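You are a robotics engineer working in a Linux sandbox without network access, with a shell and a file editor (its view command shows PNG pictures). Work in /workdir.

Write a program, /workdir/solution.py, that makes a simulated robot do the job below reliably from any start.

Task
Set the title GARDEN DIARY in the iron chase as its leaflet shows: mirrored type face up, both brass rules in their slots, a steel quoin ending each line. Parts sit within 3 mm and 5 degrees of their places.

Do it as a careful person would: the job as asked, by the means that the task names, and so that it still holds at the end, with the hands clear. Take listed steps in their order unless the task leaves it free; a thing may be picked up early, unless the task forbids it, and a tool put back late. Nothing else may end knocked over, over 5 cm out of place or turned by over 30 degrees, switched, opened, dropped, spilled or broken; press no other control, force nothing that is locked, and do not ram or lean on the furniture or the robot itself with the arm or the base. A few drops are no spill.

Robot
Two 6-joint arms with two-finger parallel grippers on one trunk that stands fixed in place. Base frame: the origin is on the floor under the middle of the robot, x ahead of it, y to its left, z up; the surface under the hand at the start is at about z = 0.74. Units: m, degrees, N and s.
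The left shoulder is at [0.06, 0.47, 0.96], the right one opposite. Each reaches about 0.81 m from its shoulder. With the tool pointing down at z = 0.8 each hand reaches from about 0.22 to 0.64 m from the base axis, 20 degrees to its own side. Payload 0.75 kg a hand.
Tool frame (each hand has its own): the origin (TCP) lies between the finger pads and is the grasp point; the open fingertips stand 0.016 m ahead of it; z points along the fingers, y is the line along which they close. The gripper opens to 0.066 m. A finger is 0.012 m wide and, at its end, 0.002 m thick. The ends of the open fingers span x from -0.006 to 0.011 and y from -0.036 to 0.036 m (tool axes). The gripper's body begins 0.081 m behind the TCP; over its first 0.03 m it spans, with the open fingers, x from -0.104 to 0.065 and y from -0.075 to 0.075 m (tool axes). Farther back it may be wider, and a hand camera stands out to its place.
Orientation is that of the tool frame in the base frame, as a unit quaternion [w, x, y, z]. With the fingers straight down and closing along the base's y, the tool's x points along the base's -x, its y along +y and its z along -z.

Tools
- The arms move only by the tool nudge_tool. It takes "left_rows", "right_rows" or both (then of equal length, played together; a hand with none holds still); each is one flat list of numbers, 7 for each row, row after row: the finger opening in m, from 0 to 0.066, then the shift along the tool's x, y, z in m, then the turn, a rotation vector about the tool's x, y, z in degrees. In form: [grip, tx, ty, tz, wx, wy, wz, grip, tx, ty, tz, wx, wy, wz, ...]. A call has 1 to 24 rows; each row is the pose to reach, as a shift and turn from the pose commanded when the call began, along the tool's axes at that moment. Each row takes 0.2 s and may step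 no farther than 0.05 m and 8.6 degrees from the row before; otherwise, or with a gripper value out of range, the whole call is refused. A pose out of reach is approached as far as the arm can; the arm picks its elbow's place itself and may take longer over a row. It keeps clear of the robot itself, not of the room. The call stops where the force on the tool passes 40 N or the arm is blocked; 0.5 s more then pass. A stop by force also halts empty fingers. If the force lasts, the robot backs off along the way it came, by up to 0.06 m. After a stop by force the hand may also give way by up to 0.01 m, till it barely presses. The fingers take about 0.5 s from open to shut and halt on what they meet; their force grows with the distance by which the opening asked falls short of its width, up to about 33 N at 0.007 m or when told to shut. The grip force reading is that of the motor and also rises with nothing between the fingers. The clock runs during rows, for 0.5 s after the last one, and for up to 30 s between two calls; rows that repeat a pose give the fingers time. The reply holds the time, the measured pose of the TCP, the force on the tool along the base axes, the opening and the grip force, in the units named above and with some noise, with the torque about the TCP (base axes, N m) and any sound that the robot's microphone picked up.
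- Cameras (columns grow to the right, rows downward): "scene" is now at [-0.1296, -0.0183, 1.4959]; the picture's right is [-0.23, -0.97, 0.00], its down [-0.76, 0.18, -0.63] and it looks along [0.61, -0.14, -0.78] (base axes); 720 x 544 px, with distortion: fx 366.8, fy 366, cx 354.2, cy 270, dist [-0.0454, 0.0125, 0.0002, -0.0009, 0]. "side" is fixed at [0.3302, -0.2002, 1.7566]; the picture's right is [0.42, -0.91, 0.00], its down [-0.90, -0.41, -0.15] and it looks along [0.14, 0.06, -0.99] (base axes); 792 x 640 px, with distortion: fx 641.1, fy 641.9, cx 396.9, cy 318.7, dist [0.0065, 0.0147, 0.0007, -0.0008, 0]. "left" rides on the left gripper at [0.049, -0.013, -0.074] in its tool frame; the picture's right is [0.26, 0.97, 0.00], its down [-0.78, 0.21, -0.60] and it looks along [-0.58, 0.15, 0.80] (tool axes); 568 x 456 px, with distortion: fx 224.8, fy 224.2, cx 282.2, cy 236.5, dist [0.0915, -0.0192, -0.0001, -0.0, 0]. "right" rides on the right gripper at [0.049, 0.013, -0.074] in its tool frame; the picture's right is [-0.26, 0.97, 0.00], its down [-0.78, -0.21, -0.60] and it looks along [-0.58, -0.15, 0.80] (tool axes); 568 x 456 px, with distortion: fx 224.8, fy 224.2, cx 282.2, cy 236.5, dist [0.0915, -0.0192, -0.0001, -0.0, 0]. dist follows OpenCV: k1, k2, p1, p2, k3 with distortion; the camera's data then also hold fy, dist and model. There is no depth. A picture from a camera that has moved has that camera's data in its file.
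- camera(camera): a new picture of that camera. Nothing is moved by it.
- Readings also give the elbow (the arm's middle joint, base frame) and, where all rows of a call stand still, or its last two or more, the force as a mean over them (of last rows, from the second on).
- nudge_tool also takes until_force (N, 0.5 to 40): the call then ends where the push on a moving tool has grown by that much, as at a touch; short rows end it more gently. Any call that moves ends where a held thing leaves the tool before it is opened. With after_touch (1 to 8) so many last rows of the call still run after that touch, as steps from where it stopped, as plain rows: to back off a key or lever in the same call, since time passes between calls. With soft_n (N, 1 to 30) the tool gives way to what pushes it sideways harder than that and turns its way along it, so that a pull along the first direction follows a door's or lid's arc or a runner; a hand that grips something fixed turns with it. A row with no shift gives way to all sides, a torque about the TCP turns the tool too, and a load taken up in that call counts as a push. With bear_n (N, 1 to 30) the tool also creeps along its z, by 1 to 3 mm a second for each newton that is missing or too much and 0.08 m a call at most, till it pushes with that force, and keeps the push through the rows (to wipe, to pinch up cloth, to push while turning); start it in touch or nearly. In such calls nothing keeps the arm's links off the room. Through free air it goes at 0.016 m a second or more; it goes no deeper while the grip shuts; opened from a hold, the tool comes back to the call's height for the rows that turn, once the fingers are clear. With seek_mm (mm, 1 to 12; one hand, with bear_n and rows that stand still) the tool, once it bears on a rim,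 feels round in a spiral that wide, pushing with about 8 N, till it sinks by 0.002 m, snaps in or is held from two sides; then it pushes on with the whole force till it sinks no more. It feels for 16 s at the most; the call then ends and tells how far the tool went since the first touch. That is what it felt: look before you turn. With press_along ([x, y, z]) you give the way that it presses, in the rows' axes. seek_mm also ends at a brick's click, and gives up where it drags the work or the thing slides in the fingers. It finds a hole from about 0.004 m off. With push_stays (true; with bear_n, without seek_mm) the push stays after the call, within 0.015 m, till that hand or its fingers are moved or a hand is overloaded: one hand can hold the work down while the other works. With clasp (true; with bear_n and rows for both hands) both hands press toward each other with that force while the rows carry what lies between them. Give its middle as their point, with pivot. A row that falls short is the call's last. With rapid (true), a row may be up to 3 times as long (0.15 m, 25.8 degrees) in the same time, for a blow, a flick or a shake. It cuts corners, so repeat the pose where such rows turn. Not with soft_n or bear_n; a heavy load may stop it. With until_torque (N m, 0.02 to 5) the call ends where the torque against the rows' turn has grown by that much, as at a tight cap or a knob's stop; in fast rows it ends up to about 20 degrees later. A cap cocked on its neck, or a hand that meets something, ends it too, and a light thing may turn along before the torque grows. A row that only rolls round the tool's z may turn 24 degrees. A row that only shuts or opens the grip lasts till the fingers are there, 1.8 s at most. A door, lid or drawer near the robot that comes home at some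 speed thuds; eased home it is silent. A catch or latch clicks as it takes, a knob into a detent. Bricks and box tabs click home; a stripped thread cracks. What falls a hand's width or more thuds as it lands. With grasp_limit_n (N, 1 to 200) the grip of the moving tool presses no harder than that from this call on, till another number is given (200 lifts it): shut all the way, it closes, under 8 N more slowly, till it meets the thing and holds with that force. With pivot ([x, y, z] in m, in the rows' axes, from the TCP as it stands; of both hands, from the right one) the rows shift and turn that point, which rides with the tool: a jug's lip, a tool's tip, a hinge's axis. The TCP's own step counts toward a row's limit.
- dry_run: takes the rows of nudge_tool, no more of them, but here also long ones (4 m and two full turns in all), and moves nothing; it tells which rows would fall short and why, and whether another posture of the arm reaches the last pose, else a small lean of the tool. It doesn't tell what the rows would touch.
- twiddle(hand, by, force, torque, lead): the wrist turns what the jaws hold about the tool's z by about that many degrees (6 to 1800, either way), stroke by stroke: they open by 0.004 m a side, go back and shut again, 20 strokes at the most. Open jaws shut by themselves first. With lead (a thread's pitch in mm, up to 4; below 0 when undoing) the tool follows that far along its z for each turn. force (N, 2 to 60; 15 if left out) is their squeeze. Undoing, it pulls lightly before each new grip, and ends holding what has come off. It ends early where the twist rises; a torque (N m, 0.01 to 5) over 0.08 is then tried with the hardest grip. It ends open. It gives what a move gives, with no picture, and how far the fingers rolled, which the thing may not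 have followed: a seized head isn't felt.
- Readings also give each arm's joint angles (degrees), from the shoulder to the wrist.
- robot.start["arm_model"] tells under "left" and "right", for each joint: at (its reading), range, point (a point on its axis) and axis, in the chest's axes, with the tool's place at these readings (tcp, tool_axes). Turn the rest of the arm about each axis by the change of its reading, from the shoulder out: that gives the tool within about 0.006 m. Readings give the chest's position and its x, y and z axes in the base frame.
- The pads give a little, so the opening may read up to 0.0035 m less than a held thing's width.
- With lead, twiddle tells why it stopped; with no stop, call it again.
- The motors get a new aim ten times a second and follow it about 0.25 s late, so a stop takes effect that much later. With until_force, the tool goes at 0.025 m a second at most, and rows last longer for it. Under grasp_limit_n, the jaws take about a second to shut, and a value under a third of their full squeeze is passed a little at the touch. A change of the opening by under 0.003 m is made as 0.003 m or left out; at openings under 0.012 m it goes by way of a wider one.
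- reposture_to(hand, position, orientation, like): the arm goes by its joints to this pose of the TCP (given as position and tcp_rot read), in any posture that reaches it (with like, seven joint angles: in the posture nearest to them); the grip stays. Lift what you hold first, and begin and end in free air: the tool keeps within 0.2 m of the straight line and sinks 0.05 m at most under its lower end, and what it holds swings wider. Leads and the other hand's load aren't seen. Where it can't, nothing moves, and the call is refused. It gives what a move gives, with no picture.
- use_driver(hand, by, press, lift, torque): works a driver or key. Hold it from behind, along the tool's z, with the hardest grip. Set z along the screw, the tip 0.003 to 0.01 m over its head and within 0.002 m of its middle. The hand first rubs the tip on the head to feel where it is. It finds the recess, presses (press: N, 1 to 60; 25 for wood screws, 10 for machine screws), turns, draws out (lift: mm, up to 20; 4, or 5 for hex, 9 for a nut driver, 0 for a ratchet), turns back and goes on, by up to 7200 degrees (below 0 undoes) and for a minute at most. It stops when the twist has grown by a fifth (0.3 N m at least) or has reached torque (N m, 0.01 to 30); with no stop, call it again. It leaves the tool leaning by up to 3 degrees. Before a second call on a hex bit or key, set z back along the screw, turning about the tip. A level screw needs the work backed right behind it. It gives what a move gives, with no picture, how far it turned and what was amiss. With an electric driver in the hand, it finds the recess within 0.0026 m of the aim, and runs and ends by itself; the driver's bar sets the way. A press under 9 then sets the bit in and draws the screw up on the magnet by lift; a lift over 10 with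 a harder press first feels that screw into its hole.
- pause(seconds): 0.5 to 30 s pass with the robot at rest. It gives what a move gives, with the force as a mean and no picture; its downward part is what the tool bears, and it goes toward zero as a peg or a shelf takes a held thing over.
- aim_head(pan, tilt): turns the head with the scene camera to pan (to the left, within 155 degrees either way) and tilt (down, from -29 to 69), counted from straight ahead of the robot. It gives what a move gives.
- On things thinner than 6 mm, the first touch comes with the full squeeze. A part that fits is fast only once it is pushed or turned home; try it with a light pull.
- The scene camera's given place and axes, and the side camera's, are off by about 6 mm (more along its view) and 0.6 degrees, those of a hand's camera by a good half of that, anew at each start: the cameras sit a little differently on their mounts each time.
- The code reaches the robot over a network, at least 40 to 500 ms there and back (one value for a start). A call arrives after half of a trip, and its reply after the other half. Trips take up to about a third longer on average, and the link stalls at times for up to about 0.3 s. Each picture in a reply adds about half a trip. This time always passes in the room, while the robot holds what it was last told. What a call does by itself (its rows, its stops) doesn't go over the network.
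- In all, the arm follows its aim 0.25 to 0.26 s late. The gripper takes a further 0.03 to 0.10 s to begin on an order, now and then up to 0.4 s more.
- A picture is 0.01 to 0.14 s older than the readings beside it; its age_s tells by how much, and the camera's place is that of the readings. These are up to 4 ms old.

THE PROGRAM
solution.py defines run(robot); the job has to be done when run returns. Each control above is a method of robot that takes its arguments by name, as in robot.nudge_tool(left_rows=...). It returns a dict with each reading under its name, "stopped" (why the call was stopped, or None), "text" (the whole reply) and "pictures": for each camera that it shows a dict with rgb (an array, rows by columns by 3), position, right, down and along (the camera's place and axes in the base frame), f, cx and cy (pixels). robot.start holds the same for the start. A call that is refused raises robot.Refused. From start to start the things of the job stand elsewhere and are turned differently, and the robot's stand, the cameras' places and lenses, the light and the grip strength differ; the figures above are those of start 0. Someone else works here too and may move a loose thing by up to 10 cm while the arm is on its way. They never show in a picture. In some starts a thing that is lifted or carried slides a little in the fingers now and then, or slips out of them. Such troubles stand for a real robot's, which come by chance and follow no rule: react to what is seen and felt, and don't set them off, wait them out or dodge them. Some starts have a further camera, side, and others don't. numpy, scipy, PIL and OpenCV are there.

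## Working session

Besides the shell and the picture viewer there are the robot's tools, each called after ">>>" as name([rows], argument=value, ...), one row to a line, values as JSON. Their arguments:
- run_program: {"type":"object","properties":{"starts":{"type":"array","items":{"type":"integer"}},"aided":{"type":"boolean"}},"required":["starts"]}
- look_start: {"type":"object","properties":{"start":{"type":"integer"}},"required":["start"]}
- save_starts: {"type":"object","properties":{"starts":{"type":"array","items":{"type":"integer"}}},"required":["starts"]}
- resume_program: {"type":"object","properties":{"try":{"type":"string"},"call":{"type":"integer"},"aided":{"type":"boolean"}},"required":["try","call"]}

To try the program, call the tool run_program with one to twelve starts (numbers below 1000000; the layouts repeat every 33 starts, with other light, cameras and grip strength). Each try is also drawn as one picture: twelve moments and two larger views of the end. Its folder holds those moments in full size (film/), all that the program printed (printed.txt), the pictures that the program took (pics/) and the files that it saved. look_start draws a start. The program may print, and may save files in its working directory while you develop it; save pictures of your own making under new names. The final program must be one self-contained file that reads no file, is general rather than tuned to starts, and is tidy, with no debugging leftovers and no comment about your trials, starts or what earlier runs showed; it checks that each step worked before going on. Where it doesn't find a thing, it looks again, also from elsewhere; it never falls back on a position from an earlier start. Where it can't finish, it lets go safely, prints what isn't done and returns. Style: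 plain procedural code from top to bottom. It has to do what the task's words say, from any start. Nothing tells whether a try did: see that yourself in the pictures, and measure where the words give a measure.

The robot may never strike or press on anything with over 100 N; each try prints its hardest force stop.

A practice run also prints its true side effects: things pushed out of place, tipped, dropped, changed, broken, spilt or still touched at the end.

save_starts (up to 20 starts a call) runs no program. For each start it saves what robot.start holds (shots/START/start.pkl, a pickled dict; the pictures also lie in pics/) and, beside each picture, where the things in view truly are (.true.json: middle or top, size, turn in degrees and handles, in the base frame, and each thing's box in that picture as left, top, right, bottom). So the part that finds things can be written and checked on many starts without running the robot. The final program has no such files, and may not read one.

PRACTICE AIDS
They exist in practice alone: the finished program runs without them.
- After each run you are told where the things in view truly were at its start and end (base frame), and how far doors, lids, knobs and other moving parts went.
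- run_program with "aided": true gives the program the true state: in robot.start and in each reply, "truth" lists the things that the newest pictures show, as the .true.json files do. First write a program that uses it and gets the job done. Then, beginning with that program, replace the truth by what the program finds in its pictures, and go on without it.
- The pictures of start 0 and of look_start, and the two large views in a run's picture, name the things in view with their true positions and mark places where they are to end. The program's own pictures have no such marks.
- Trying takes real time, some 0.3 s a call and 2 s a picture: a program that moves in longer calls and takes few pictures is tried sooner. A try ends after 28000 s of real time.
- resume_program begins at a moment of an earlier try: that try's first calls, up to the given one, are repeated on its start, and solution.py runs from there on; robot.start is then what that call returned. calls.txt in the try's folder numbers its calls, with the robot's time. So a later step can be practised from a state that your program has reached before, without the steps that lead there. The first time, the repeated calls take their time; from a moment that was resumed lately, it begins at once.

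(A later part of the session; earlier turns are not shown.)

```bash
cd /workdir && cat src/50_survey.py src/60_handling.py
```

```text
# ---------------------------------------------------------------- what lies where

class Trouble(Exception):
    """The job cannot go on."""


def within(T, half, points, margin=0.0):
    """Which points lie over a rectangle of the given half sizes at the pose T."""
    local = (np.asarray(points)[..., :2] - T[:2, 3]) @ T[:2, :2]
    return (np.abs(local) < np.asarray(half)[:2] + margin).all(-1)


def ground_at(point):
    """Height and colour of what a loose part stands on."""
    if any(within(tray, np.array(TRAY) / 2, point) for tray in WORLD["trays"].values()):
        return TABLE + TRAY_FLOOR, TRAY_COLOUR
    return TABLE, TABLE_COLOUR


def chase_in(view, wood):
    """The empty chase in the head's picture, turned so that its lighter strip lies along the second line, or None."""
    but_paper = dict(view, open=cv2.erode((view["image"][..., 2] < 0.75 * wood[0]).astype(np.uint8), np.ones((3, 3))))
    for _, _, x, y, yaw in scan(but_paper, ["chase"], np.arange(0.25, 0.8, 0.005), np.arange(-0.55, 0.35, 0.005), TABLE + FRAME, 0.4)[:3]:
        fit = fit_model(view, inverse(view["T"]) @ flat(x, y, TABLE, yaw), chase_model(),
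                        (0.01, 0.01, 0.002, 0.005, 0.005, 0.1), (4, 2), spacing=0.005)
        strips = grid(np.linspace(-0.07, 0.07, 29), np.array([1, -1]) * (CHANNEL[1] + SLOT[0]) / 2, STRIP)
        first, second = np.median(brightness(sample(view["image"], project(view, apply(fit["T"], strips)))), axis=1)
        if fit["share"] > 0.6 and 0.04 < abs(first - second) < 0.5:
            T = view["T"] @ fit["T"]
            return flat(*T[:2, 3], TABLE, yaw_of(T) + 180 * (first > second))
    return None


def trays_in(view, wood):
    """The two trays in the head's picture, the right one first."""
    only_wood = dict(view, open=(greyness(cv2.blur(view["image"], (3, 3))) < 1.45 * greyness(wood)).astype(np.uint8))
    matches = scan(only_wood, ["tray"], np.arange(0.15, 0.9, 0.008), np.arange(-0.8, 0.5, 0.008), TABLE + 0.008, 0.45)[:2]
    fits = [view["T"] @ fit_model(view, inverse(view["T"]) @ flat(x, y, TABLE, yaw), tray_model(), (0.01, 0.01, 0.0005, 0.002, 0.002, 0.1),
                                  (6, 3), spacing=0.005)["T"] for _, _, x, y, yaw in sorted(matches, key=lambda match: match[3])]
    return [flat(*T[:2, 3], TABLE, yaw_of(T)) for T in fits]


def wall_in(view, wood):
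    """The y at which the table ends at the wall on the right."""
    ys = np.arange(-0.45, -0.9, -0.004)
    table, shown = overhead(view, np.arange(0.27, 0.75, 0.01), ys, TABLE)
    return ys[np.argmax(np.mean(shown & (greyness(table) < 1.3 * greyness(wood)), axis=1) < 0.15)]


def look_over_table():
    """Finds the chase, the trays and the wall with the head's camera."""
    for pan, tilt in ((-12, 50), (-25, 55), (5, 55), (-12, 40), (-12, 62)):
        WORLD["robot"].aim_head(pan=pan, tilt=tilt)
        view = look("scene")
        wood = np.median(overhead(view, np.arange(0.245, 0.29, 0.005), np.arange(-0.45, 0.2, 0.005), TABLE)[0], axis=(0, 1))
        chase, trays, wall = chase_in(view, wood), trays_in(view, wood), wall_in(view, wood)
        if chase is not None and len(trays) == 2 and wall < trays[0][1, 3] - TRAY[1] / 2:
            WORLD.update(chase=chase, trays=dict(zip(HANDS, trays)), wall=wall)
            return
    raise Trouble("the chase and the two trays were not found")


def fit_part(view, kind, T, rough=False):
    """Measures an upright part near the pose T. The leeway is wide while the arm is not calibrated."""
    leeway = (0.01, 0.01, 0.008, 0.07, 0.07, 0.2) if rough else (0.01, 0.01, 0.002, 0.008, 0.008, 0.2)
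    reaches = (14, 8, 3, 2) if kind == "rule" else (6, 3, 2)
    fit = fit_model(view, inverse(view["T"]) @ T, part_model(kind), leeway, reaches, ground=ground_at(T[:3, 3])[1])
    share = (fit["share"] + share_of(fit, fit["points"][:, 2] > SIZE[kind][2] + RELIEF / 2)) / 2 if kind in GLYPHS else fit["share"]
    fit["sure"] = share > (0.5 if kind == "rule" else 0.72) and fit["count"] > (45 if kind == "quoin" else 70)
    fit["merit"] = fit["count"] * share ** 4
    return fit


def parts_in(view, kinds=tuple(SIZE), rough=False, near=None):
    """The upright loose parts in a hand's picture, or only those near a pose, as (kind, fit)."""
    xs, ys = (np.arange(-0.24, 0.24, 0.002) + middle for middle in view["T"][:2, 3])
    if near is not None:
        xs, ys = (np.arange(-0.11, 0.11, 0.002) + middle for middle in near[:2, 3])
    spots = []
    for match in scan(view, kinds, xs, ys, TABLE + 0.024, 0.6):
        wanted = near is None or apart(near, shift(*match[2:4])) < (0.04 if match[1] == "rule" else 0.02)
        if wanted and not within(WORLD["chase"], OUTER, match[2:4], -0.005):
            spot = next((s for s in spots if np.hypot(*np.subtract(s[0][2:4], match[2:4])) < 0.012), None)
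            spots.append([match]) if spot is None else spot.append(match)
    found = []
    for spot in spots:
        fits = [(kind, fit_part(view, kind, flat(x, y, ground_at((x, y))[0], yaw), rough)) for _, kind, x, y, yaw in spot[:4]]
        found += sorted((f for f in fits if f[1]["sure"]), key=lambda f: f[1]["merit"])[-1:]
    found.sort(key=lambda f: -f[1]["count"])
    return [f for i, f in enumerate(found)
            if all(np.linalg.norm(f[1]["T"][:3, 3] - other[1]["T"][:3, 3]) > 0.015 for other in found[:i])]


def upright(T):
    return flat(*T[:2, 3], ground_at(T[:3, 3])[0], yaw_of(T))


def forget(part):
    WORLD["loose"] = [other for other in WORLD["loose"] if other is not part]


def note_part(kind, T, merit=np.inf):
    """Enters a part in the list of loose ones, unless something else has been seen better in that place."""
    rivals = [p for p in WORLD["loose"] if apart(p["T"], T) < (0.06 if p["kind"] == kind == "rule" else 0.014)]
    if any(rival["merit"] > merit for rival in rivals):
        return None
    for rival in rivals:
        forget(rival)
    if kind in EITHER_WAY and abs(wrap(yaw_of(T) - next((yaw_of(rival["T"]) for rival in rivals), -90))) > 90:
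        T = T @ spin("z", 180)
    WORLD["loose"].append(dict(kind=kind, T=T, merit=min(merit, 1000)))
    return WORLD["loose"][-1]


def note_parts_in(view):
    for kind, fit in parts_in(view):
        note_part(kind, upright(view["T"] @ fit["T"]), fit["merit"])


def viewpoint(hand, point, yaw, lean=0.0, distance=0.2):
    """A reachable pose from which the hand's camera sees a point clear of the fingers, or None."""
    bearing = from_shoulder(hand, point)[1]
    sight = ARMS[hand]["mount"] @ shift(0, -0.55 * distance, 0.835 * distance)
    for more in (0, 10, 20, 30, 40):
        rotation = (spin("z", bearing) @ spin("y", -lean - more) @ spin("z", yaw - bearing) @ DOWN)[:3, :3]
        T = pose(rotation, np.asarray(point) - rotation @ sight[:3, 3])
        T[2, 3] = max(T[2, 3], 0.82 + 0.001 * abs(lean + more))
        if T[0, 3] < 0.62 and reachable(hand, T, 2):
            return T
    return None


def survey(hand):
    """Looks at the hand's tray from several sides and calibrates the arm on the letters there. Returns the pictures."""
    tray = WORLD["trays"][hand][:3, 3] + [0, 0, 0.025]
    bearing = from_shoulder(hand, tray)[1]
    views, sightings = [], []
    for attempt in range(3):
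        stations = ((-0.05, 0.04, -100, 0, 0.19), (-0.03, -0.05, -70, 15, 0.21), (-0.09, 0.0, -20, -10, 0.17),
                    (0.03, 0.0, 0, 25, 0.23), (-0.03, 0.0, 30, 0, 0.24), (-0.03, 0.06, 75, 18, 0.19), (-0.05, -0.04, 110, 0, 0.19))
        for x, y, yaw, lean, distance in stations:
            T = viewpoint(hand, tray + [x + 0.04 * attempt, y, 0], bearing + yaw + 15 * attempt, lean, distance)
            if T is not None and travel(hand, T, OPEN):
                views.append(look(hand))
        if not views or not measure_mount(views):
            continue
        sightings = [(view, fit, kind, TABLE + TRAY_FLOOR) for view in map(aligned, views)
                     for kind, fit in parts_in(view, LETTERS, rough=True)
                     if within(WORLD["trays"][hand], np.array(TRAY) / 2, (view["T"] @ fit["T"])[:3, 3], 0.02)]
        if len(sightings) >= 12 and calibrate(hand, sightings) < 0.0012:
            return views
    raise Trouble(f"the {hand} arm could not be calibrated")


def match_arms(left_views):
    """Corrects the shoulders' zeros, which one arm cannot tell alone, so that both arms see a letter in one place."""
    letters = [(kind, (view["T"] @ fit["T"])[:3, 3]) for view in map(aligned, left_views) for kind, fit in parts_in(view, LETTERS)]
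    for _, point in sorted(letters, key=lambda letter: from_shoulder("right", letter[1])[0])[:12:4]:
        T = viewpoint("right", point + [0, 0, 0.023], from_shoulder("right", point)[1])
        if T is None or not travel("right", T, OPEN):
            continue
        view = look("right")
        seen = [(kind, (view["T"] @ fit["T"])[:3, 3]) for kind, fit in parts_in(view, LETTERS)]
        pairs = [(a, b) for kind, a in letters for other, b in seen if kind == other and np.linalg.norm(a - b) < 0.04]
        if pairs:
            middle = np.mean(pairs, axis=(0, 1))
            swings = [np.cross(ARMS[hand]["axes"][0], middle - ARMS[hand]["points"][0])[:2] for hand in HANDS]
            angles = np.linalg.solve(np.transpose(swings), np.median([a - b for a, b in pairs], axis=0)[:2])
            ARMS["right"]["offsets"][0] += angles[0]
            ARMS["left"]["offsets"][0] -= angles[1]
            return


def known(kind):
    """The loose parts of a kind, the nearest to the right arm first."""
    return sorted((p for p in WORLD["loose"] if p["kind"] == kind), key=lambda p: from_shoulder("right", p["T"][:3, 3])[0])


def search(kind, wanted, near, radius=1.0):
    """Looks over the table, outward from a point, till so many loose parts of a kind are known."""
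    spots = [(near[0], near[1], yaw) for yaw in (0, 90, -90)]
    spots += [(x, y, yaw) for yaw in (0, 70) for x in np.arange(0.26, 0.75, 0.12) for y in np.arange(-0.6, 0.4, 0.15)]
    for x, y, yaw in sorted(spots, key=lambda s: np.hypot(s[0] - near[0], s[1] - near[1]) + 0.3 * (s[2] == 70)):
        if len(known(kind)) >= wanted:
            return
        hand = min(HANDS, key=lambda hand: from_shoulder(hand, (x, y))[0])
        T = viewpoint(hand, (x, y, TABLE + 0.023), from_shoulder(hand, (x, y))[1] + yaw)
        if np.hypot(x - near[0], y - near[1]) < radius and T is not None and travel(hand, T, OPEN):
            note_parts_in(look(hand))
# ---------------------------------------------------------------- taking parts up and putting them down

def grip(kind, quarters=0, lean=0.0):
    """The tool's pose in the frame of a part that it holds: so many quarter turns round it, the camera's side leant down."""
    back = 0.7 * max(0.0, 0.0095 - SIZE[kind][0] / 2) * (quarters % 2 == 0)
    return shift(-back, 0, GRIP_HEIGHT) @ spin("z", 90 * quarters) @ DOWN @ spin("y", -lean) @ shift(*-PINCH)


def width_held(kind, hold):
    return np.abs(hold[:2, 1]) @ SIZE[kind][:2]


def outline(half, spacing=0.006):
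    """Points round a rectangle of the given half sizes."""
    corners = np.array([[1, 1, 0], [-1, 1, 0], [-1, -1, 0], [1, -1, 0]]) * [*half[:2], 0]
    return np.vstack([np.linspace(a, b, int(np.linalg.norm(b - a) / spacing) + 2) for a, b in zip(corners, np.roll(corners, 1, 0))])


def clearance(points, T, half):
    """The least distance of points from a rectangle, seen from above; negative if one lies inside."""
    beyond = np.abs((points[:, :2] - T[:2, 3]) @ T[:2, :2]) - np.asarray(half)[:2]
    return np.min(np.linalg.norm(np.maximum(beyond, 0), axis=1) + np.minimum(beyond.max(1), 0), initial=1.0)


def footprints(*but):
    """The loose parts as rectangles."""
    return [(part["T"], np.array(SIZE[part["kind"]]) / 2) for part in WORLD["loose"] if not any(part is other for other in but)]


def hand_room(T, opening, things):
    """How far the open fingers and the camera at the pose T stay from rectangles that are as high as type."""
    edges = np.vstack([np.linspace(FINGER_END[a], FINGER_END[b], 6) for a, b in ((1, 0), (3, 4), (1, 3))])
    points = apply(T, np.vstack([CAMERA_BROW, *(finger_points(edges, side, opening) for side in (-1, 1))]))
    points = points[points[:, 2] < TABLE + 0.034]
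    return min((clearance(points, *rectangle) for rectangle in things), default=1.0)


def room_beside(parts, T, opening):
    return hand_room(T, opening, footprints(*parts) + [(WORLD["chase"], OUTER)])


def easiest_grasp(parts, ignoring=()):
    """The easiest way for either hand to take one of these parts, or None.

    The plain grasp is the one in which parts are set. Others come in leant or askew, and the jaws turn the part straight."""
    ways = [(-100, "right", number, 0, 0, 0, 1) for number in range(len(parts))]
    for number, part in enumerate(parts):
        short = part["kind"] != "rule"
        ways += [(abs(lean) + 2.5 * abs(skew) + 8 * (quarters % 2) - 20 * spare, hand, number, quarters, lean, skew, spare)
                 for hand in HANDS for quarters in range(0, 4, 2 - short) for lean in (0, 10, -10, 20, -20, 30, -30, 40, 45)
                 for skew in (0, 12, -12, 24, -24)[:1 + 4 * short] for spare in (1, -1.5)]
    for cost, hand, number, quarters, lean, skew, spare in sorted(ways):
        part = parts[number]
        hold = grip(part["kind"], quarters, lean)
        T = part["T"] @ spin("z", skew) @ hold
        if reachable(hand, T, spare) and reachable(hand, lifted(T), spare):
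            span = width_held(part["kind"], spin("z", skew) @ hold)
            for opening in (span + 0.018, span + 0.011):
                if room_beside([part, *ignoring], T, opening) > 0.003:
                    return dict(hand=hand, part=part, hold=hold, T=T, opening=opening, plain=cost == -100)
    return None


def pick(grasp):
    """Takes a part after a last look at it. Returns the grip as it truly is, or None if the hand stays empty."""
    hand, part, hold, T, opening = (grasp[key] for key in ("hand", "part", "hold", "T", "opening"))
    kind, from_part = part["kind"], inverse(part["T"]) @ T
    hover = shift(*0.025 * T[:2, 0], 2 * HOVER) @ T if kind == "rule" else shift(z=HOVER) @ T
    if not travel(hand, hover if reachable(hand, hover) else shift(z=HOVER) @ T, opening):
        return None
    view = look(hand)
    seen = [(other, view["T"] @ fit["T"]) for other, fit in parts_in(view, near=part["T"])]
    fresh = note_part(*seen[0]) if seen else None
    forget(part)
    if fresh is None or fresh["kind"] != kind:
        note_parts_in(view)
        return None
    T = fresh["T"] @ from_part
    if abs(wrap(yaw_of(fresh["T"]) - yaw_of(part["T"]))) > 10 or not reachable(hand, T, -2) or room_beside([fresh], T, opening) < 0.001:
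        return None
    if not (move(hand, shift(z=0.024) @ T) and settle(hand, T, 0.002)):
        return None
    truly = inverse(T @ inverse(hold)) @ tool_pose(hand)
    move(hand, opening=0)
    if not holds(hand, kind, hold):
        move(hand, opening=opening)
        return None
    forget(fresh)
    return centred(truly, hold)


def centred(truly, hold):
    """A grip once the jaws have shut: they leave the part its errors along and round the line between them only."""
    miss = twist(inverse(hold) @ truly)
    return hold @ untwist(miss * [1, 0, 1, 0, 1, 0])


def holds(hand, kind, hold):
    return -0.0045 < ARMS[hand]["gap"] - width_held(kind, hold) < 0.002


def free_spot(hand, kind, hold, shunned=()):
    """A pose on the bare table where a hand can put a part down and the right hand can take it plainly, or None."""
    half = np.array(SIZE[kind][:2]) / 2 + (0, 0.016)
    things = footprints() + [(WORLD["chase"], OUTER)] + [(tray, np.array(TRAY) / 2) for tray in WORLD["trays"].values()]
    things += [(T, (0.02, 0.02)) for T in shunned]
    spots = []
    for x in np.arange(0.26, 0.46, 0.015):
        for y in np.arange(-0.45, 0.09, 0.015):
            for yaw in range(-180, 180, 30):
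                T = flat(x, y, TABLE, yaw)
                reaches = [from_shoulder(h, apply(T @ g, (0, 0, -0.2)))[0] for h, g in ((hand, hold), ("right", grip(kind)))]
                if max(reaches) < 0.58:
                    points = apply(T, outline(half, 0.015))
                    room = min(points[:, 0].min() - TABLE_EDGE, *(clearance(points, *thing) for thing in things))
                    spots.append((max(*reaches, 0.5) - 3 * min(room, 0.025) + 1e-5 * abs(yaw), room, x, y, yaw))
    for _, room, x, y, yaw in sorted(spots):
        T = flat(x, y, TABLE, yaw)
        if (room > 0.006 and reachable(hand, shift(-0.008) @ T @ hold, 2) and reachable("right", shift(-0.008) @ T @ grip(kind), 4)
                and room_beside([], T @ hold, width_held(kind, hold) + 0.016) > 0.005):
            return T
    return None


def put_down(hand, kind, hold):
    """Stands a held part on a free spot of the table and lets go of it there, unless it slips out on the way."""
    tried = []
    while len(tried) < 5 and (spot := free_spot(hand, kind, hold, tried)) is not None:
        T = spot @ hold
        lowered = travel(hand, shift(z=0.03) @ T) and holds(hand, kind, hold) and move(hand, shift(z=-0.006) @ T, stride=0.008)
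        if not holds(hand, kind, hold):
            return
        if lowered and tool_pose(hand)[2, 3] < T[2, 3] + 0.009:
            note_part(kind, upright(tool_pose(hand) @ inverse(hold)))
            move(hand, opening=width_held(kind, hold) + 0.016)
            move(hand, lifted(tool_pose(hand)), stride=0.02)
            return
        tried.append(spot)
    raise Trouble("there is no free spot on the table")
```

```bash
cd /workdir && cat src/70_chase.py src/80_setting.py src/90_run.py
```

```text
# ---------------------------------------------------------------- the chase

@functools.cache
def places(spread=True):
    """The parts in the leaflet's order, as (kind, pose in the chase). A line is spread evenly, or pushed up to its start."""
    parts = [("rule", shift(0, side * np.mean(SLOT), BED)) for side in (1, -1)]
    for line, y in zip(LINES, np.array([1, -1]) * np.mean(CHANNEL)):
        widths = np.array([WIDTHS[kind] for kind in line])
        gap = spread * (2 * INNER[0] - widths.sum()) / (len(line) + 1)
        parts += [(kind, shift(x, y, BED)) for kind, x in zip(line, INNER[0] - np.cumsum(widths + gap) + widths / 2)]
    return sorted(parts, key=lambda part: {"rule": 1, "quoin": 2}.get(part[0], 0))


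def set_parts_model(but=None):
    return [box for index, T in WORLD["set"].items() if index != but for box in placed(part_model(places()[index][0]), T)]


def measure_chase(view, held=(), least_ends=0.38):
    """Measures the chase in a hand's picture, near where it was last seen. Returns whether it is there.

    Its long edges agree also after a shift along them, so a share of the edges across it has to agree too."""
    last = WORLD["chase"]
    guess = flat(*last[:3, 3], yaw_of(last))
    fit = fit_model(view, inverse(view["T"]) @ guess, chase_model(), (0.006, 0.006, 0.002, 0.008, 0.008, 0.06), (10, 5, 2),
                    set_parts_model() + placed(held, inverse(guess)), spacing=0.003)
    ends = np.abs(fit["directions"][:, 1]) > 0.9
    if fit["share"] < 0.5 or fit["count"] < 60 or (ends.sum() >= 10 and share_of(fit, ends) < least_ends):
        return False
    WORLD["chase"] = view["T"] @ fit["T"]
    return True


def find_chase(held=()):
    """Looks for the chase with the right hand's camera, from farther off each time; held is a model in the tool's frame."""
    for distance, aside in ((0.22, 0), (0.27, 40), (0.3, -40), (0.34, 80), (0.34, -80)):
        last = WORLD["chase"]
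        T = viewpoint("right", last[:3, 3], from_shoulder("right", last[:3, 3])[1] + aside, 0, distance)
        if T is None or not travel("right", T):
            continue
        view = look("right")
        xs, ys = (np.arange(-0.26, 0.26, 0.005) + middle for middle in last[:2, 3])
        matches = scan(view, ["chase"], xs, ys, TABLE + FRAME, 0.25)[:5]
        guesses = [flat(x, y, TABLE, yaw_of(last) + wrap(yaw - yaw_of(last), 180)) for _, _, x, y, yaw in matches]
        for guess in [last, *guesses, last @ shift(0.012), last @ shift(-0.012)]:
            WORLD["chase"] = guess
            if all(measure_chase(view, placed(held, tool_pose("right"))) for _ in range(2)):
                return
        WORLD["chase"] = last
    raise Trouble("the chase was not found")


def workable(chase, spare):
    """Whether the right hand reaches every place of the chase at this pose."""
    return all(reachable("right", chase @ places()[i][1] @ grip(places()[i][0]), spare) for i in (0, 6, 13, 14, 15, 16))


def working_place():
    """The nearest pose to which the chase slides freely and where it is well in the right hand's reach, or None."""
    chase = WORLD["chase"]
    things = footprints() + [(tray, np.array(TRAY) / 2) for tray in WORLD["trays"].values()]
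    rim, choices = apply(chase, outline(OUTER, 0.012)), []
    for x in np.arange(0.33, 0.52, 0.01):
        for y in np.arange(-0.26, -0.04, 0.01):
            way = np.array([x, y, chase[2, 3]]) - chase[:3, 3]
            swept = np.vstack([rim + share * way for share in np.linspace(0.15, 1, 8)])
            room = min(swept[:, 0].min() - TABLE_EDGE, *(clearance(swept, *thing) for thing in things))
            reach = from_shoulder("right", (x, y))[0]
            choices.append((np.linalg.norm(way) + 2 * max(reach - 0.47, 0) + 8 * max(0.012 - room, 0), *way))
    moved = (shift(*way) @ chase for _, *way in sorted(choices))
    return next((T for T in moved if workable(T, 3)), None)


def handles(way):
    """Reachable poses for pinching the chase's rim and drawing it that way, as (pose of the tool, opening)."""
    chase, ahead = WORLD["chase"], way / np.linalg.norm(way)
    rims = [(flat((INNER[0] + OUTER[0]) / 2, side * np.mean(CHANNEL), BED, 90), OUTER[0] - INNER[0]) for side in (-1, 1)]
    rims += [(flat(x, (CHANNEL[1] + OUTER[1]) / 2, BED), OUTER[1] - CHANNEL[1]) for x in np.arange(-0.06, 0.061, 0.015)]
    things = footprints() + [(chase @ T, np.array(SIZE[places()[index][0]]) / 2) for index, T in WORLD["set"].items()]
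    choices = []
    for rim, width in [(chase @ spin("z", half) @ rim, width) for half in (0, 180) for rim, width in rims]:
        lever = rim[:3, 3] - chase[:3, 3]
        askew = abs(np.cross(lever, ahead)[2]) + max(0, -lever @ ahead) + 0.06 * abs(rim[:3, 0] @ ahead)
        choices += [(askew + 0.003 * lean, *rim[:3, 3], yaw_of(rim), width + 0.016, lean) for lean in (0, 8, 16, 24, 32)]
    for _, x, y, z, along, opening, lean in sorted(choices):
        bearing = from_shoulder("right", (x, y))[1]
        for yaw in sorted(along + np.array([0, 180]), key=lambda yaw: abs(wrap(yaw - bearing))):
            T = flat(x, y, z, bearing) @ spin("y", -lean) @ spin("z", yaw - bearing) @ DOWN @ shift(*-PINCH)
            if all(reachable("right", U, 1) for U in (T, lifted(T), shift(*way) @ T)) and hand_room(T, opening, things) > 0.002:
                yield T, opening


def drag(T, way, opening):
    """Pinches the chase's rim at the pose T and slides the chase that way, the fingertips resting on its bed."""
    lead = np.array([0, 0, -0.006])
    if not move("right", shift(*lead) @ T, stride=0.005) or off_by("right", T) > 0.008:
        return
    move("right", opening=0)
    T = tool_pose("right")
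    for share in [*np.linspace(0, 1, int(np.linalg.norm(way) / 0.025) + 2)[1:], 1]:
        wanted = shift(*share * way) @ T
        if ARMS["right"]["gap"] < 0.008 or not move("right", shift(*lead) @ wanted, stride=0.008, dwell=1):
            break
        lead = np.clip(lead + 0.8 * (wanted - tool_pose("right"))[:3, 3], (-0.04, -0.04, -0.01), (0.04, 0.04, -0.005))
    here = tool_pose("right")
    WORLD["chase"] = shift(*(here - T)[:2, 3]) @ WORLD["chase"]
    move("right", here)
    move("right", opening=opening - 0.006)


def draw_chase_near():
    """Slides the chase over the table till the right hand reaches all of it."""
    find_chase()
    for _ in range(7):
        goal = None if workable(WORLD["chase"], 2) else working_place()
        way = None if goal is None else goal[:3, 3] - WORLD["chase"][:3, 3]
        handle = None if goal is None else next(handles(way), None)
        if handle is None:
            break
        from_chase, opening = inverse(WORLD["chase"]) @ handle[0], handle[1]
        if travel("right", shift(z=0.035) @ handle[0], opening) and measure_chase(look("right"), least_ends=0):
            drag(WORLD["chase"] @ from_chase, way, opening)
        find_chase()
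    if not workable(WORLD["chase"], 0):
        raise Trouble("the chase could not be drawn into reach")
# ---------------------------------------------------------------- setting a part in the chase

def measure_held(view, kind, hold):
    """The grip as the right hand's picture shows it; a part may have slid in the fingers.

    A rule shows too little of itself from there. It is pressed level in its slot instead."""
    if kind == "rule":
        return hold
    seen = inverse(hold @ ARMS["right"]["mount"])
    near, far = (fit_model(view, seen, part_model(kind), leeway, reaches, ground=FURNITURE[0], spacing=0.001) for leeway, reaches in (
        ((0.001, 0.0003, 0.001, 0.004, 0.015, 0.004), (5, 3, 2)), ((0.005, 0.0003, 0.005, 0.004, 0.15, 0.004), (16, 10, 5, 2))))
    fit = far if far["share"] > near["share"] + 0.08 else near
    return centred(inverse(ARMS["right"]["mount"] @ fit["T"]), hold) if fit["share"] > 0.45 and fit["count"] > 30 else hold


def shoulder_side(seat):
    return np.sign(apply(inverse(seat), ARMS["right"]["points"][0])[1])


def way_in(index):
    """Poses of a part on its way into its place: tilted, one edge dips in and finds the wall, then the part finds its end.

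    A step gives that edge's distance from the end and from the wall, its height over the strips (mm), roll and pitch.
    Where a distance is negative the arm gives way, so each step also works a few millimetres off."""
    kind, place = places(spread=False)[index]
    if kind == "rule":
        steps = ((10, 3.5, 4, 10, 4), (10, 3.5, -4, 10, 4), (10, -5, -5, 10, 4), (10, -4, -9, 4, 4), (-10, -3, -9, 4, 4),
                 (-10, -3, -10, 4, 0), (-10, 0, -14, 0, 0), (11, 0, -14, 0, 0), (-9, 0, -14, 0, 0), (1, 0, -12, 0, 0))
    elif kind == "quoin":
        steps = ((8, 3.5, 4, 7, 0), (-3, 3.5, 4, 7, 0), (-3, 3.5, -5, 7, 0), (-3, -4, -6, 7, 0), (-2, -3, -8, 3, 0),
                 (0, 0, -8, 0, 0), (6, 0, -8, 0, 0), (4, 0, -13, 0, 0))
    else:
        steps = ((8, 3.5, 4, 7, 0), (8, 3.5, -5, 7, 0), (8, -4, -6, 7, 0), (7, -3, -8, 3, 0), (6, 0, -8, 0, 0),
                 (-2.5, 0, -8, 0, 0), (-1.5, 0, -13, 0, 0))
    seat = WORLD["chase"] @ place
    side = shoulder_side(seat)
    corner = np.array(SIZE[kind]) * (0.5, 0.5 * side, 0)
    return [seat @ shift(*corner + (-end / 1000, -side * wall / 1000, STRIP - BED + height / 1000))
            @ spin("x", -side * roll) @ spin("y", pitch) @ shift(*-corner) for end, wall, height, roll, pitch in steps]


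def let_go(kind):
    here = tool_pose("right")
    move("right", here, opening=SIZE[kind][1] + 0.009)
    move("right", shift(z=0.04) @ here, stride=0.01)


def insert(index, hold):
    """Sets the part that the right hand holds and lets go of it. Returns whether it went home."""
    kind, place = places()[index]
    just_found = False
    for _ in range(6):
        above = shift(z=0.018) @ way_in(index)[0] @ shift(x=-0.025 * (kind == "rule")) @ hold
        if not (travel("right", above) and holds("right", kind, hold)):
            return False
        view = look("right")
        hold = measure_held(view, kind, hold)
        held = placed(part_model(kind), inverse(hold))
        just_found = not measure_chase(view, placed(held, tool_pose("right")), 0 if just_found else 0.38)
        if just_found:
            find_chase(held)
        if not workable(WORLD["chase"], -2):
            return False
        first, *rest = (T @ hold for T in way_in(index))
        if just_found or not (settle("right", first, 0.0015) and holds("right", kind, hold)):
            continue
        move("right", *rest, stride=0.002, dwell=1)
        along, _, height = (inverse(WORLD["chase"] @ place) @ tool_pose("right") @ inverse(hold))[:3, 3]
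        if height < 0.002 and abs(along) < 0.0055 and holds("right", kind, hold):
            let_go(kind)
            return True
    return False


def measure_seat(view, index):
    """A set part's pose in the chase, from a picture in which the chase is measured, or None if it is not seen there."""
    kind, stood = places()[index][0], WORLD["set"][index]
    leeway = (0.002, 0.0004, 0.004, 0.005, 0.06, 0.003) if kind == "rule" else (0.003, 0.002, 0.002, 0.03, 0.03, 0.05)
    fit = fit_model(view, inverse(view["T"]) @ WORLD["chase"] @ stood, part_model(kind), leeway,
                    (8, 4, 2), placed(chase_model() + set_parts_model(index), inverse(stood)), spacing=0.001)
    return inverse(WORLD["chase"]) @ view["T"] @ fit["T"] if fit["share"] > 0.45 and fit["count"] > 30 else None


def seated(index, T):
    kind, place = places()[index]
    corners = np.array(SIZE[kind]) * [[x, y, 1] for x in (-0.5, 0.5) for y in (-0.5, 0.5)]
    off = apply(T, corners) - apply(place, corners)
    return bool((np.abs(off[:, :2]) < (0.005, 0.0025)).all() and off[:, 2].max() < 0.004 and np.ptp(off[:, 2]) < 0.006)


def check_seat(index):
    """Looks at a set part, from other sides if need be, and notes where it stands. Returns whether it is seated.

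    A rule is looked at aslant, so that its height shows."""
    kind, place = places()[index]
    side = shoulder_side(WORLD["chase"] @ place)
    slants = [spin("x", roll * side) @ shift(-back, 0, 0.08) for roll, back in ((-22, 0.03), (22, 0.03), (-12, 0.01), (12, 0.01))]
    stations = (WORLD["chase"] @ place @ T @ grip(kind) for T in [shift(z=0.04)] * (kind != "rule") + slants)
    for T in itertools.islice((T for T in stations if reachable("right", T, -1)), 3):
        if off_by("right", T) > 0.01:
            travel("right", T, OPEN)
        view = look("right")
        seen = measure_seat(view, index) if measure_chase(view, least_ends=0) else None
        if seen is not None:
            WORLD["set"][index] = shift(seen[0, 3], *place[1:3, 3]) if seated(index, seen) else seen
            if seated(index, seen):
                return True
    return False


def grip_again(index):
    """Shuts the right hand on a part that stands in the chase. Returns the grip, or None if the hand stays empty."""
    kind, stood = places()[index][0], WORLD["set"][index]
    from_chase = shift(*stood[:2, 3], max(stood[2, 3], BED)) @ grip(kind)
    for _ in range(3):
        if not travel("right", shift(z=HOVER) @ WORLD["chase"] @ from_chase, SIZE[kind][1] + 0.011):
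            continue
        if not measure_chase(look("right"), least_ends=0):
            find_chase()
        elif settle("right", WORLD["chase"] @ from_chase, 0.002):
            hold = centred(inverse(WORLD["chase"] @ stood) @ tool_pose("right"), grip(kind))
            move("right", opening=0)
            if holds("right", kind, hold):
                return hold
            let_go(kind)
    return None


def spread_lines():
    """Setting has pushed the lines up to their starts; slides the last parts of each back to their places."""
    for index in sorted(WORLD["set"], reverse=True):
        kind, place = places()[index]
        if kind in GLYPHS and WORLD["set"][index][0, 3] - place[0, 3] > 0.0025 and (hold := grip_again(index)) is not None:
            move("right", WORLD["chase"] @ place @ shift(-0.0015, 0, -0.001) @ hold, stride=0.001, dwell=1)
            let_go(kind)
            WORLD["set"][index] = place
# ---------------------------------------------------------------- the job

def unset(kind):
    """How many parts of a kind are still to be set."""
    return sum(other == kind and index not in WORLD["set"] for index, (other, _) in enumerate(places()))


def next_grasp(kind):
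    """A grasp of a part of this kind or, where none has room round it, of a part that stands in the way."""
    parts = known(kind)
    grasp = easiest_grasp(parts)
    if grasp is not None or not parts:
        return grasp
    near = [other for other in WORLD["loose"] if other["kind"] != kind and apart(other["T"], parts[0]["T"]) < 0.15]
    for other in sorted(near, key=lambda other: apart(other["T"], parts[0]["T"])):
        grasp = easiest_grasp(parts, [other]) and easiest_grasp([other])
        if grasp is not None:
            return grasp
    return None


def fetch(kind):
    """Brings a part of this kind into the right hand, in the plain grip. Returns that grip."""
    for _ in range(10):
        search(kind, 1, WORLD["chase"][:3, 3])
        grasp = next_grasp(kind)
        if grasp is None:
            raise Trouble(f"no {kind} was found within reach")
        hand, taken = grasp["hand"], grasp["part"]["kind"]
        hold = pick(grasp)
        if hold is not None and grasp["plain"] and taken == kind:
            return hold
        if hold is not None:
            put_down(hand, taken, hold)
        search(taken, unset(taken), tool_pose(hand)[:3, 3], 0.25)
    raise Trouble(f"no {kind} could be taken")


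def set_part(index):
    """Sets one part and checks it; a part that is not seated is taken out and set anew. Returns whether it is seated."""
    kind, hold = places()[index][0], None
    for attempt in range(5):
        hold = fetch(kind) if hold is None else hold
        if insert(index, hold):
            WORLD["set"][index] = places(spread=kind == "quoin")[index][1]
            if check_seat(index):
                return True
            if attempt >= 3:
                return False
            hold = grip_again(index)
            del WORLD["set"][index]
        elif holds("right", kind, hold):
            put_down("right", kind, hold)
            hold = None
            draw_chase_near()
        else:
            hold = None
            search(kind, unset(kind), tool_pose("right")[:3, 3], 0.25)
    raise Trouble(f"the {kind} did not go in")


def prepare():
    for hand in HANDS:
        park(hand)
    look_over_table()
    left_views, right_views = survey("left"), survey("right")
    match_arms(left_views)
    for view in left_views + right_views:
        note_parts_in(aligned(view))
    draw_chase_near()


def inspect():
    """Looks over all set parts once more and notes where they stand. Returns those that are not seen seated."""
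    return [index for index in WORLD["set"] if not check_seat(index)]


def run(robot):
    WORLD.update(robot=robot, working=None, trays={}, loose=[], set={})
    for hand in HANDS:
        set_up_arm(robot.start, hand)
    prepare()
    for index in range(len(places())):
        if not set_part(index):
            print("DEV seat not confirmed", index)
    print("DEV not seated", inspect(), [float(round(1000 * (T[0, 3] - places()[i][1][0, 3]), 1)) for i, T in WORLD["set"].items()])
    spread_lines()
    print("DEV not seated", [index for index in (5, 11, 12, 15, 16) if not check_seat(index)], [float(round(1000 * (WORLD["set"][i][0, 3] - places()[i][1][0, 3]), 1)) for i in (5, 11, 12, 15, 16)])
    park("right")
```

```bash
cd /workdir && ls dev runs | head -150 && cat dev/tr.py dev/ag.py dev/logs.py dev/tail.py dev/sum.py dev/endv.py dev/embed.py build.sh; cp -r src tmp/src_ctx5
```

```text
dev:
__pycache__
ag.py
crop.py
edit.py
embed.py
endv.py
fit.py
kin.py
load.py
logs.py
ov.py
pics.py
plot.py
sum.py
tail.py
tr.py
vis.py

runs:
002_start1
004_start9
005_start9
006_start9
007_start9
008_start30
008_start8
009_start9
010_start9
011_start9
012_start9
013_start9
014_start9
015_start9
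016_start9
017_start9
018_start9
019_start9
020_start100
020_start101
020_start102
020_start103
020_start104
020_start99
021_start132
021_start133
021_start134
021_start135
021_start136
021_start140
021_start144
021_start150
021_start152
021_start154
021_start157
021_start164
022_start150
023_start165
023_start183
024_start166
024_start167
024_start168
024_start169
024_start173
024_start177
024_start182
024_start185
024_start187
024_start190
024_start193
024_start197
# tr.py RUN [from call] [to call] [m] : trace of a run
import sys;sys.path.insert(0,'/workdir/dev');from load import *;load(globals(),'99');from logs import *
np.set_printoptions(precision=1)
L=getlog(sys.argv[1]);a=int(sys.argv[2]) if len(sys.argv)>2 else 0;b=int(sys.argv[3]) if len(sys.argv)>3 else 9999;opt=sys.argv[4] if len(sys.argv)>4 else ''
def tw(T): return twist(T)*np.repeat([1000,180/np.pi],3)
def P(T): return '(%.1f,%.1f,%.1f|%.1f ln%.1f)'%(*T[:3,3]*1000,yaw_of(T),lean_of(T))
def sh(x):
    if isinstance(x,np.ndarray) and x.shape==(4,4): return P(x)
    if isinstance(x,dict) and 'part' in x: return '%s %s ln%.0f%s'%(x['hand'],sh(x['part']),180-lean_of(x['T']),' plain'*x['plain'])
    if isinstance(x,dict): return x.get('kind','')+(P(x['T']) if 'kind' in x else '.')
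    if isinstance(x,list): return '['+' '.join(sh(v) for v in x[:3])+']'
    return '%.4g'%x if isinstance(x,float) else str(x)
for e in L['log']:
    if not a<=e['n']<=b: continue
    k=e['k']
    if k=='view': print(e['n'],'VIEW',e['v']['camera'])
    if k=='fit' and 'f' in opt: print('    fit',e['what'],'%.2f'%e['share'],e['count'],tw(inverse(e['guess'])@e['T']))
    if k=='call' and e['r'].get('stopped'): print(e['n'],'STOP',e['r']['stopped'])
    if k=='move' and 'm' in opt:
        t=e['targets'][-1] if e['targets'] else e['T']
        print(e['n'],'  mv',e['h'][0],len(e['targets']),(apply(t,PINCH)*1000).round().astype(int),'err',(apply(e['T'],PINCH)-apply(t,PINCH))*1000,np.degrees(twist(e['T']@inverse(t))[3:]),'gap %.1f'%(e['gap']*1000),*(['trim',np.degrees(e['trim'])] if 't' in opt else []))
    if k=='in' and 'arms' in e: print(e['n'],'>',e['name'],*[sh(x) for x in e['a'][:2]])
    if k=='out':
        if e['name']=='measure_held': print(e['n'],'< held',tw(e['a'][2]@inverse(e['r'])) if e['r'] is not None else None)
        elif e['name']=='measure_chase': print(e['n'],'< chase',e['r'],P(e['chase']))
        else: print(e['n'],'<',e['name'],sh(e['r']))
if 'l' in opt: print(' '.join(sh(p) for p in L['end']['world']['loose']))
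# ag.py RUN n1,n2 [scale] [cols] : chase refit of views, agreeing points green, others red
import sys;sys.path.insert(0,'/workdir/dev');from load import *;load(globals());from logs import *
L=getlog(sys.argv[1]);ns=[int(x) for x in sys.argv[2].split(',')];f=float(sys.argv[3]) if len(sys.argv)>3 else 1;cols=int(sys.argv[4]) if len(sys.argv)>4 else min(3,len(ns))
V={e['n']:e for e in L['log'] if e['k']=='view'};ims=[]
for n in ns:
    restore(globals(),V[n]);v=view_of(globals(),V[n])
    T=v['T']@[e for e in L['log'] if e['k']=='fit' and e['n']==n and e['what']=='chase'][-1]['T'];g=flat(*T[:2,3],TABLE,yaw_of(T))
    H=[e for e in L['log'] if e['k']=='out' and e['name']=='measure_held' and e['n']==n]
    held=placed(part_model(H[0]['a'][1]),inverse(g)@tool_pose('right')@inverse(H[0]['r'])) if H else []
    r=fit_model(v,inverse(v['T'])@g,chase_model(),(0.006,0.006,0.002,0.008,0.008,0.06),(10,5,2),set_parts_model()+held,spacing=0.003)
    im=cv2.resize(v['rgb'][:,:,::-1],None,fx=f,fy=f,interpolation=cv2.INTER_CUBIC);e=np.abs(r['directions'][:,1])>.9
    cv2.putText(im,'%d %.2f e%.2f'%(n,r['share'],share_of(r,e)),(5,20),0,.6,(0,255,0),2)
    for p,a in zip(project(v,apply(r['T'],r['points'])),r['agree']): cv2.circle(im,tuple(int(round((c+.5)*f-.5)) for c in p),2 if f>1.2 else 1,(0,255,0) if a else (0,0,255),-1)
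    ims.append(im)
while len(ims)%cols: ims.append(ims[0]*0)
cv2.imwrite('/workdir/tmp/a.png',np.vstack([np.hstack(ims[k:k+cols]) for k in range(0,len(ims),cols)]))
import pickle,cv2,numpy as np,copy,json,glob
def getlog(run):
    p=glob.glob('/workdir/runs/%s*/log.pkl'%run)[0]
    return pickle.load(open(p,'rb'))
def restore(G,e):
    G['ARMS'].clear();G['ARMS'].update(copy.deepcopy(e['arms']));G['WORLD'].clear();G['WORLD'].update(copy.deepcopy(e['world']))
def view_of(G,e,re=True):
    rgb=cv2.imdecode(e['png'],1);v=dict(e['v'],rgb=rgb,image=rgb.astype(np.float32))
    if v['camera']=='scene' or v['camera']=='side': return dict(v,open=np.ones(rgb.shape[:2],np.uint8))
    return G['aligned'](v)
def truth(s):
    out={}
    for f in glob.glob('/workdir/shots/%d/pics/*.true.json'%(s%33)):
        for t in json.load(open(f))['things']: out[json.dumps(t.get('name'))+str(t.get('centre'))]=t
    return list(out.values())


# ---- dev logging (not part of the final program)
import pickle as _pk, time as _tm, traceback as _tb, builtins as _bi, copy as _cp
np.set_printoptions(precision=2, suppress=True, linewidth=200)
LOG = []
def _state():
    return dict(arms=_cp.deepcopy(ARMS), world=_cp.deepcopy({k: v for k, v in WORLD.items() if k != 'robot'}))
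class _Rec:
    def __init__(s, r): s.r = r; s.start = r.start; s.Refused = r.Refused; s.n = globals().get('_N0', 0)
    def __getattr__(s, k):
        def f(**kw):
            t = _tm.time(); rep = getattr(s.r, k)(**kw); s.n += 1
            LOG.append(dict(k='call', n=s.n, name=k, kw=kw, dt=_tm.time() - t, text=rep.get('text', '')[-1500:], r={a: b for a, b in rep.items() if a not in ('pictures', 'text')}))
            if rep.get('stopped'): print('STOPPED', s.n, rep['stopped'][:110])
            return rep
        return f
_look, _move = look, move
def look(camera):
    v = _look(camera)
    LOG.append(dict(k='view', n=WORLD['robot'].n, v={a: b for a, b in v.items() if a not in ('image', 'open', 'rgb')}, png=cv2.imencode('.png', v['rgb'])[1], **_state()))
    return v
def move(hand, *t, **kw):
    q0 = ARMS[hand]['q'].copy(); ok = _move(hand, *t, **kw); a = ARMS[hand]
    LOG.append(dict(k='move', n=WORLD['robot'].n, h=hand, q0=q0, q=a['q'].copy(), qa=backward(a, a['aim'], a['q']), goal=posture(hand, t[-1]) if t else q0, T=tool_pose(hand), targets=t, kw=kw, gap=a['gap'], ok=ok))
    return ok
def _slim(x):
    if isinstance(x, dict): return 'view' if 'rgb' in x else {k: _slim(v) for k, v in x.items()}
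    if isinstance(x, (list, tuple)): return [_slim(v) for v in x]
    return x
def _spy(name, state=False):
    fn = globals()[name]
    def f(*a, **kw):
        LOG.append(dict(k='in', name=name, n=WORLD['robot'].n, a=_slim(a), **(_state() if state else {})))
        r = fn(*a, **kw)
        LOG.append(dict(k='out', name=name, n=WORLD['robot'].n, a=_slim(a), r=_slim(r), chase=WORLD.get('chase'), cpu=_tm.process_time()))
        return r
    globals()[name] = f
for _n in 'pick put_down insert fetch survey draw_chase_near search set_part inspect stand_up'.split():
    if _n in globals(): _spy(_n, True)
for _n in 'measure_held measure_chase settle calibrate find_chase check_seat measure_seat grip_again'.split():
    if _n in globals(): _spy(_n)
_fit = fit_model
def fit_model(view, guess, model, *a, **kw):
    r = _fit(view, guess, model, *a, **kw)
    LOG.append(dict(k='fit', n=WORLD['robot'].n, what='chase' if len(model) > 5 else model[-1]['relief'] or '%.0fx%.0f' % tuple(model[0]['half'][:2] * 2000), guess=guess, T=r['T'], share=r['share'], count=r['count']))
    return r
def _wrap(fn):
    def run(robot):
        t0 = _tm.time(); c0 = _tm.process_time(); rec = _Rec(robot)
        try: fn(rec)
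        except Exception: print(_tb.format_exc()[-900:])
        finally:
            print('calls', rec.n, 'pics', sum(e['k'] == 'view' for e in LOG), 'real', round(_tm.time() - t0), 'cpu', round(_tm.process_time() - c0))
            _pk.dump(dict(log=LOG, end=_state()), open('log.pkl', 'wb'))
    return run
# sum.py RUN... : one-line-per-event summary of anything that was not nominal
import sys;sys.path.insert(0,'/workdir/dev');from load import *;load(globals(),'99');from logs import *
np.set_printoptions(precision=1)
def tw(T): return twist(T)*np.repeat([1000,180/np.pi],3)
for r in sorted(x for a in sys.argv[1:] for x in glob.glob('/workdir/runs/%s*'%a)):
    r=os.path.basename(r);L=getlog(r)['log'];out=[];idx=None;tries=0;views=0
    for e in L:
        k,n=e['k'],e['n']
        if k=='call' and e['r'].get('stopped'): out.append('%d STOP(%s)'%(n,e['r']['stopped'].split(': ')[1][:22]))
        if k=='call' and 'short by' in e['text']: out.append('%d short'%n)
        if k=='view': views+=1
        if k=='in' and e['name']=='search': v0=views
        if k=='in' and e['name']=='insert': idx=e['a'][0];tries=0
        if k=='move' and e['kw'].get('stride')==0.002: tries+=1
        if k!='out': continue
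        nm=e['name']
        if nm=='insert' and (tries!=1 or not e['r']): out.append('%d ins%d x%d %s'%(n,idx,tries,e['r']))
        if nm=='search' and views>v0: out.append('%d search %s %dv'%(n,e['a'][0],views-v0))
        if nm=='pick' and e['r'] is None: out.append('%d nopick %s'%(n,e['a'][0]['part']['kind']))
        if nm=='settle' and not e['r']: out.append('%d unsettled'%n)
        if nm=='measure_seat' and (e['r'] is None or not seated(e['a'][1],e['r'])): out.append('%d seat%d %s'%(n,e['a'][1],None if e['r'] is None else tw(inverse(places()[e['a'][1]][1])@e['r'])))
        if nm=='find_chase': out.append('%d fc(%.0f,%.0f)'%(n,*e['chase'][:2,3]*1000))
        if nm=='stand_up': out.append('%d stand_up'%n)
    print(r,'; '.join(out))
# endv.py RUN... : rectified chase from the last slant views (rules 13, 14) of each run
import sys;sys.path.insert(0,'/workdir/dev');from load import *;load(globals(),'99');from logs import *
ims=[]
for r in sorted(x for a in sys.argv[1:] for x in glob.glob('/workdir/runs/%s*'%a)):
    r=os.path.basename(r);L=getlog(r)['log'];last={};v=None
    for e in L:
        if e['k']=='view': v=e
        if e['k']=='out' and e['name']=='measure_seat': last[e['a'][1]]=(v,e['chase'])
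    for i in (13,14):
        if i not in last: ims.append(np.zeros((300,375,3),np.uint8));continue
        e,C=last[i];im=cv2.imdecode(e['png'],1)[:,:,::-1]
        P=project(e['v'],apply(inverse(e['v']['T'])@C,outline(OUTER)+[0,0,0.02]));x0,y0=np.clip(P.min(0)-8,0,None).astype(int);x1,y1=(P.max(0)+8).astype(int)
        c=im[y0:y1,x0:x1];f=min(375/c.shape[1],300/c.shape[0]);c=cv2.resize(c,None,fx=f,fy=f,interpolation=cv2.INTER_CUBIC)[:300,:375]
        o=np.zeros((300,375,3),np.uint8);o[:c.shape[0],:c.shape[1]]=c;cv2.putText(o,'%s r%d'%(r[9:],i),(5,20),0,.6,(0,255,0),2);ims.append(o)
while len(ims)%4: ims.append(ims[0]*0)
cv2.imwrite('/workdir/tmp/a.png',np.vstack([np.hstack(ims[k:k+4]) for k in range(0,len(ims),4)]))
# usage: embed.py RUN [index|end] -> prints python code that restores ARMS/WORLD state
import sys,pickle,base64,zlib;sys.path.insert(0,'/workdir/dev');from logs import *
L=getlog(sys.argv[1]);w=sys.argv[2] if len(sys.argv)>2 else 'end'
if w=='end': st=L['end']
else: st=[e for e in L['log'] if 'arms' in e and e['n']<=int(w)][-1]
print("_ST=_pk.loads(__import__('zlib').decompress(__import__('base64').b64decode(%r)))"%base64.b64encode(zlib.compress(pickle.dumps(dict(arms=st['arms'],world=st['world'])))))
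#!/bin/bash
# build.sh            -> final program ; build.sh dev [experiment.py] -> with logging
cd /workdir
python - "$@" <<'P'
import glob,sys
s='\n\n'.join(open(f).read() for f in sorted(glob.glob('src/*.py')))
if len(sys.argv)>1:
    s+=open('dev/tail.py').read()
    if len(sys.argv)>2: s+='\n'+open(sys.argv[2]).read()
    s+='\nrun = _wrap(run)\n'
open('solution.py','w').write(s);compile(s,'s','exec')
P
```

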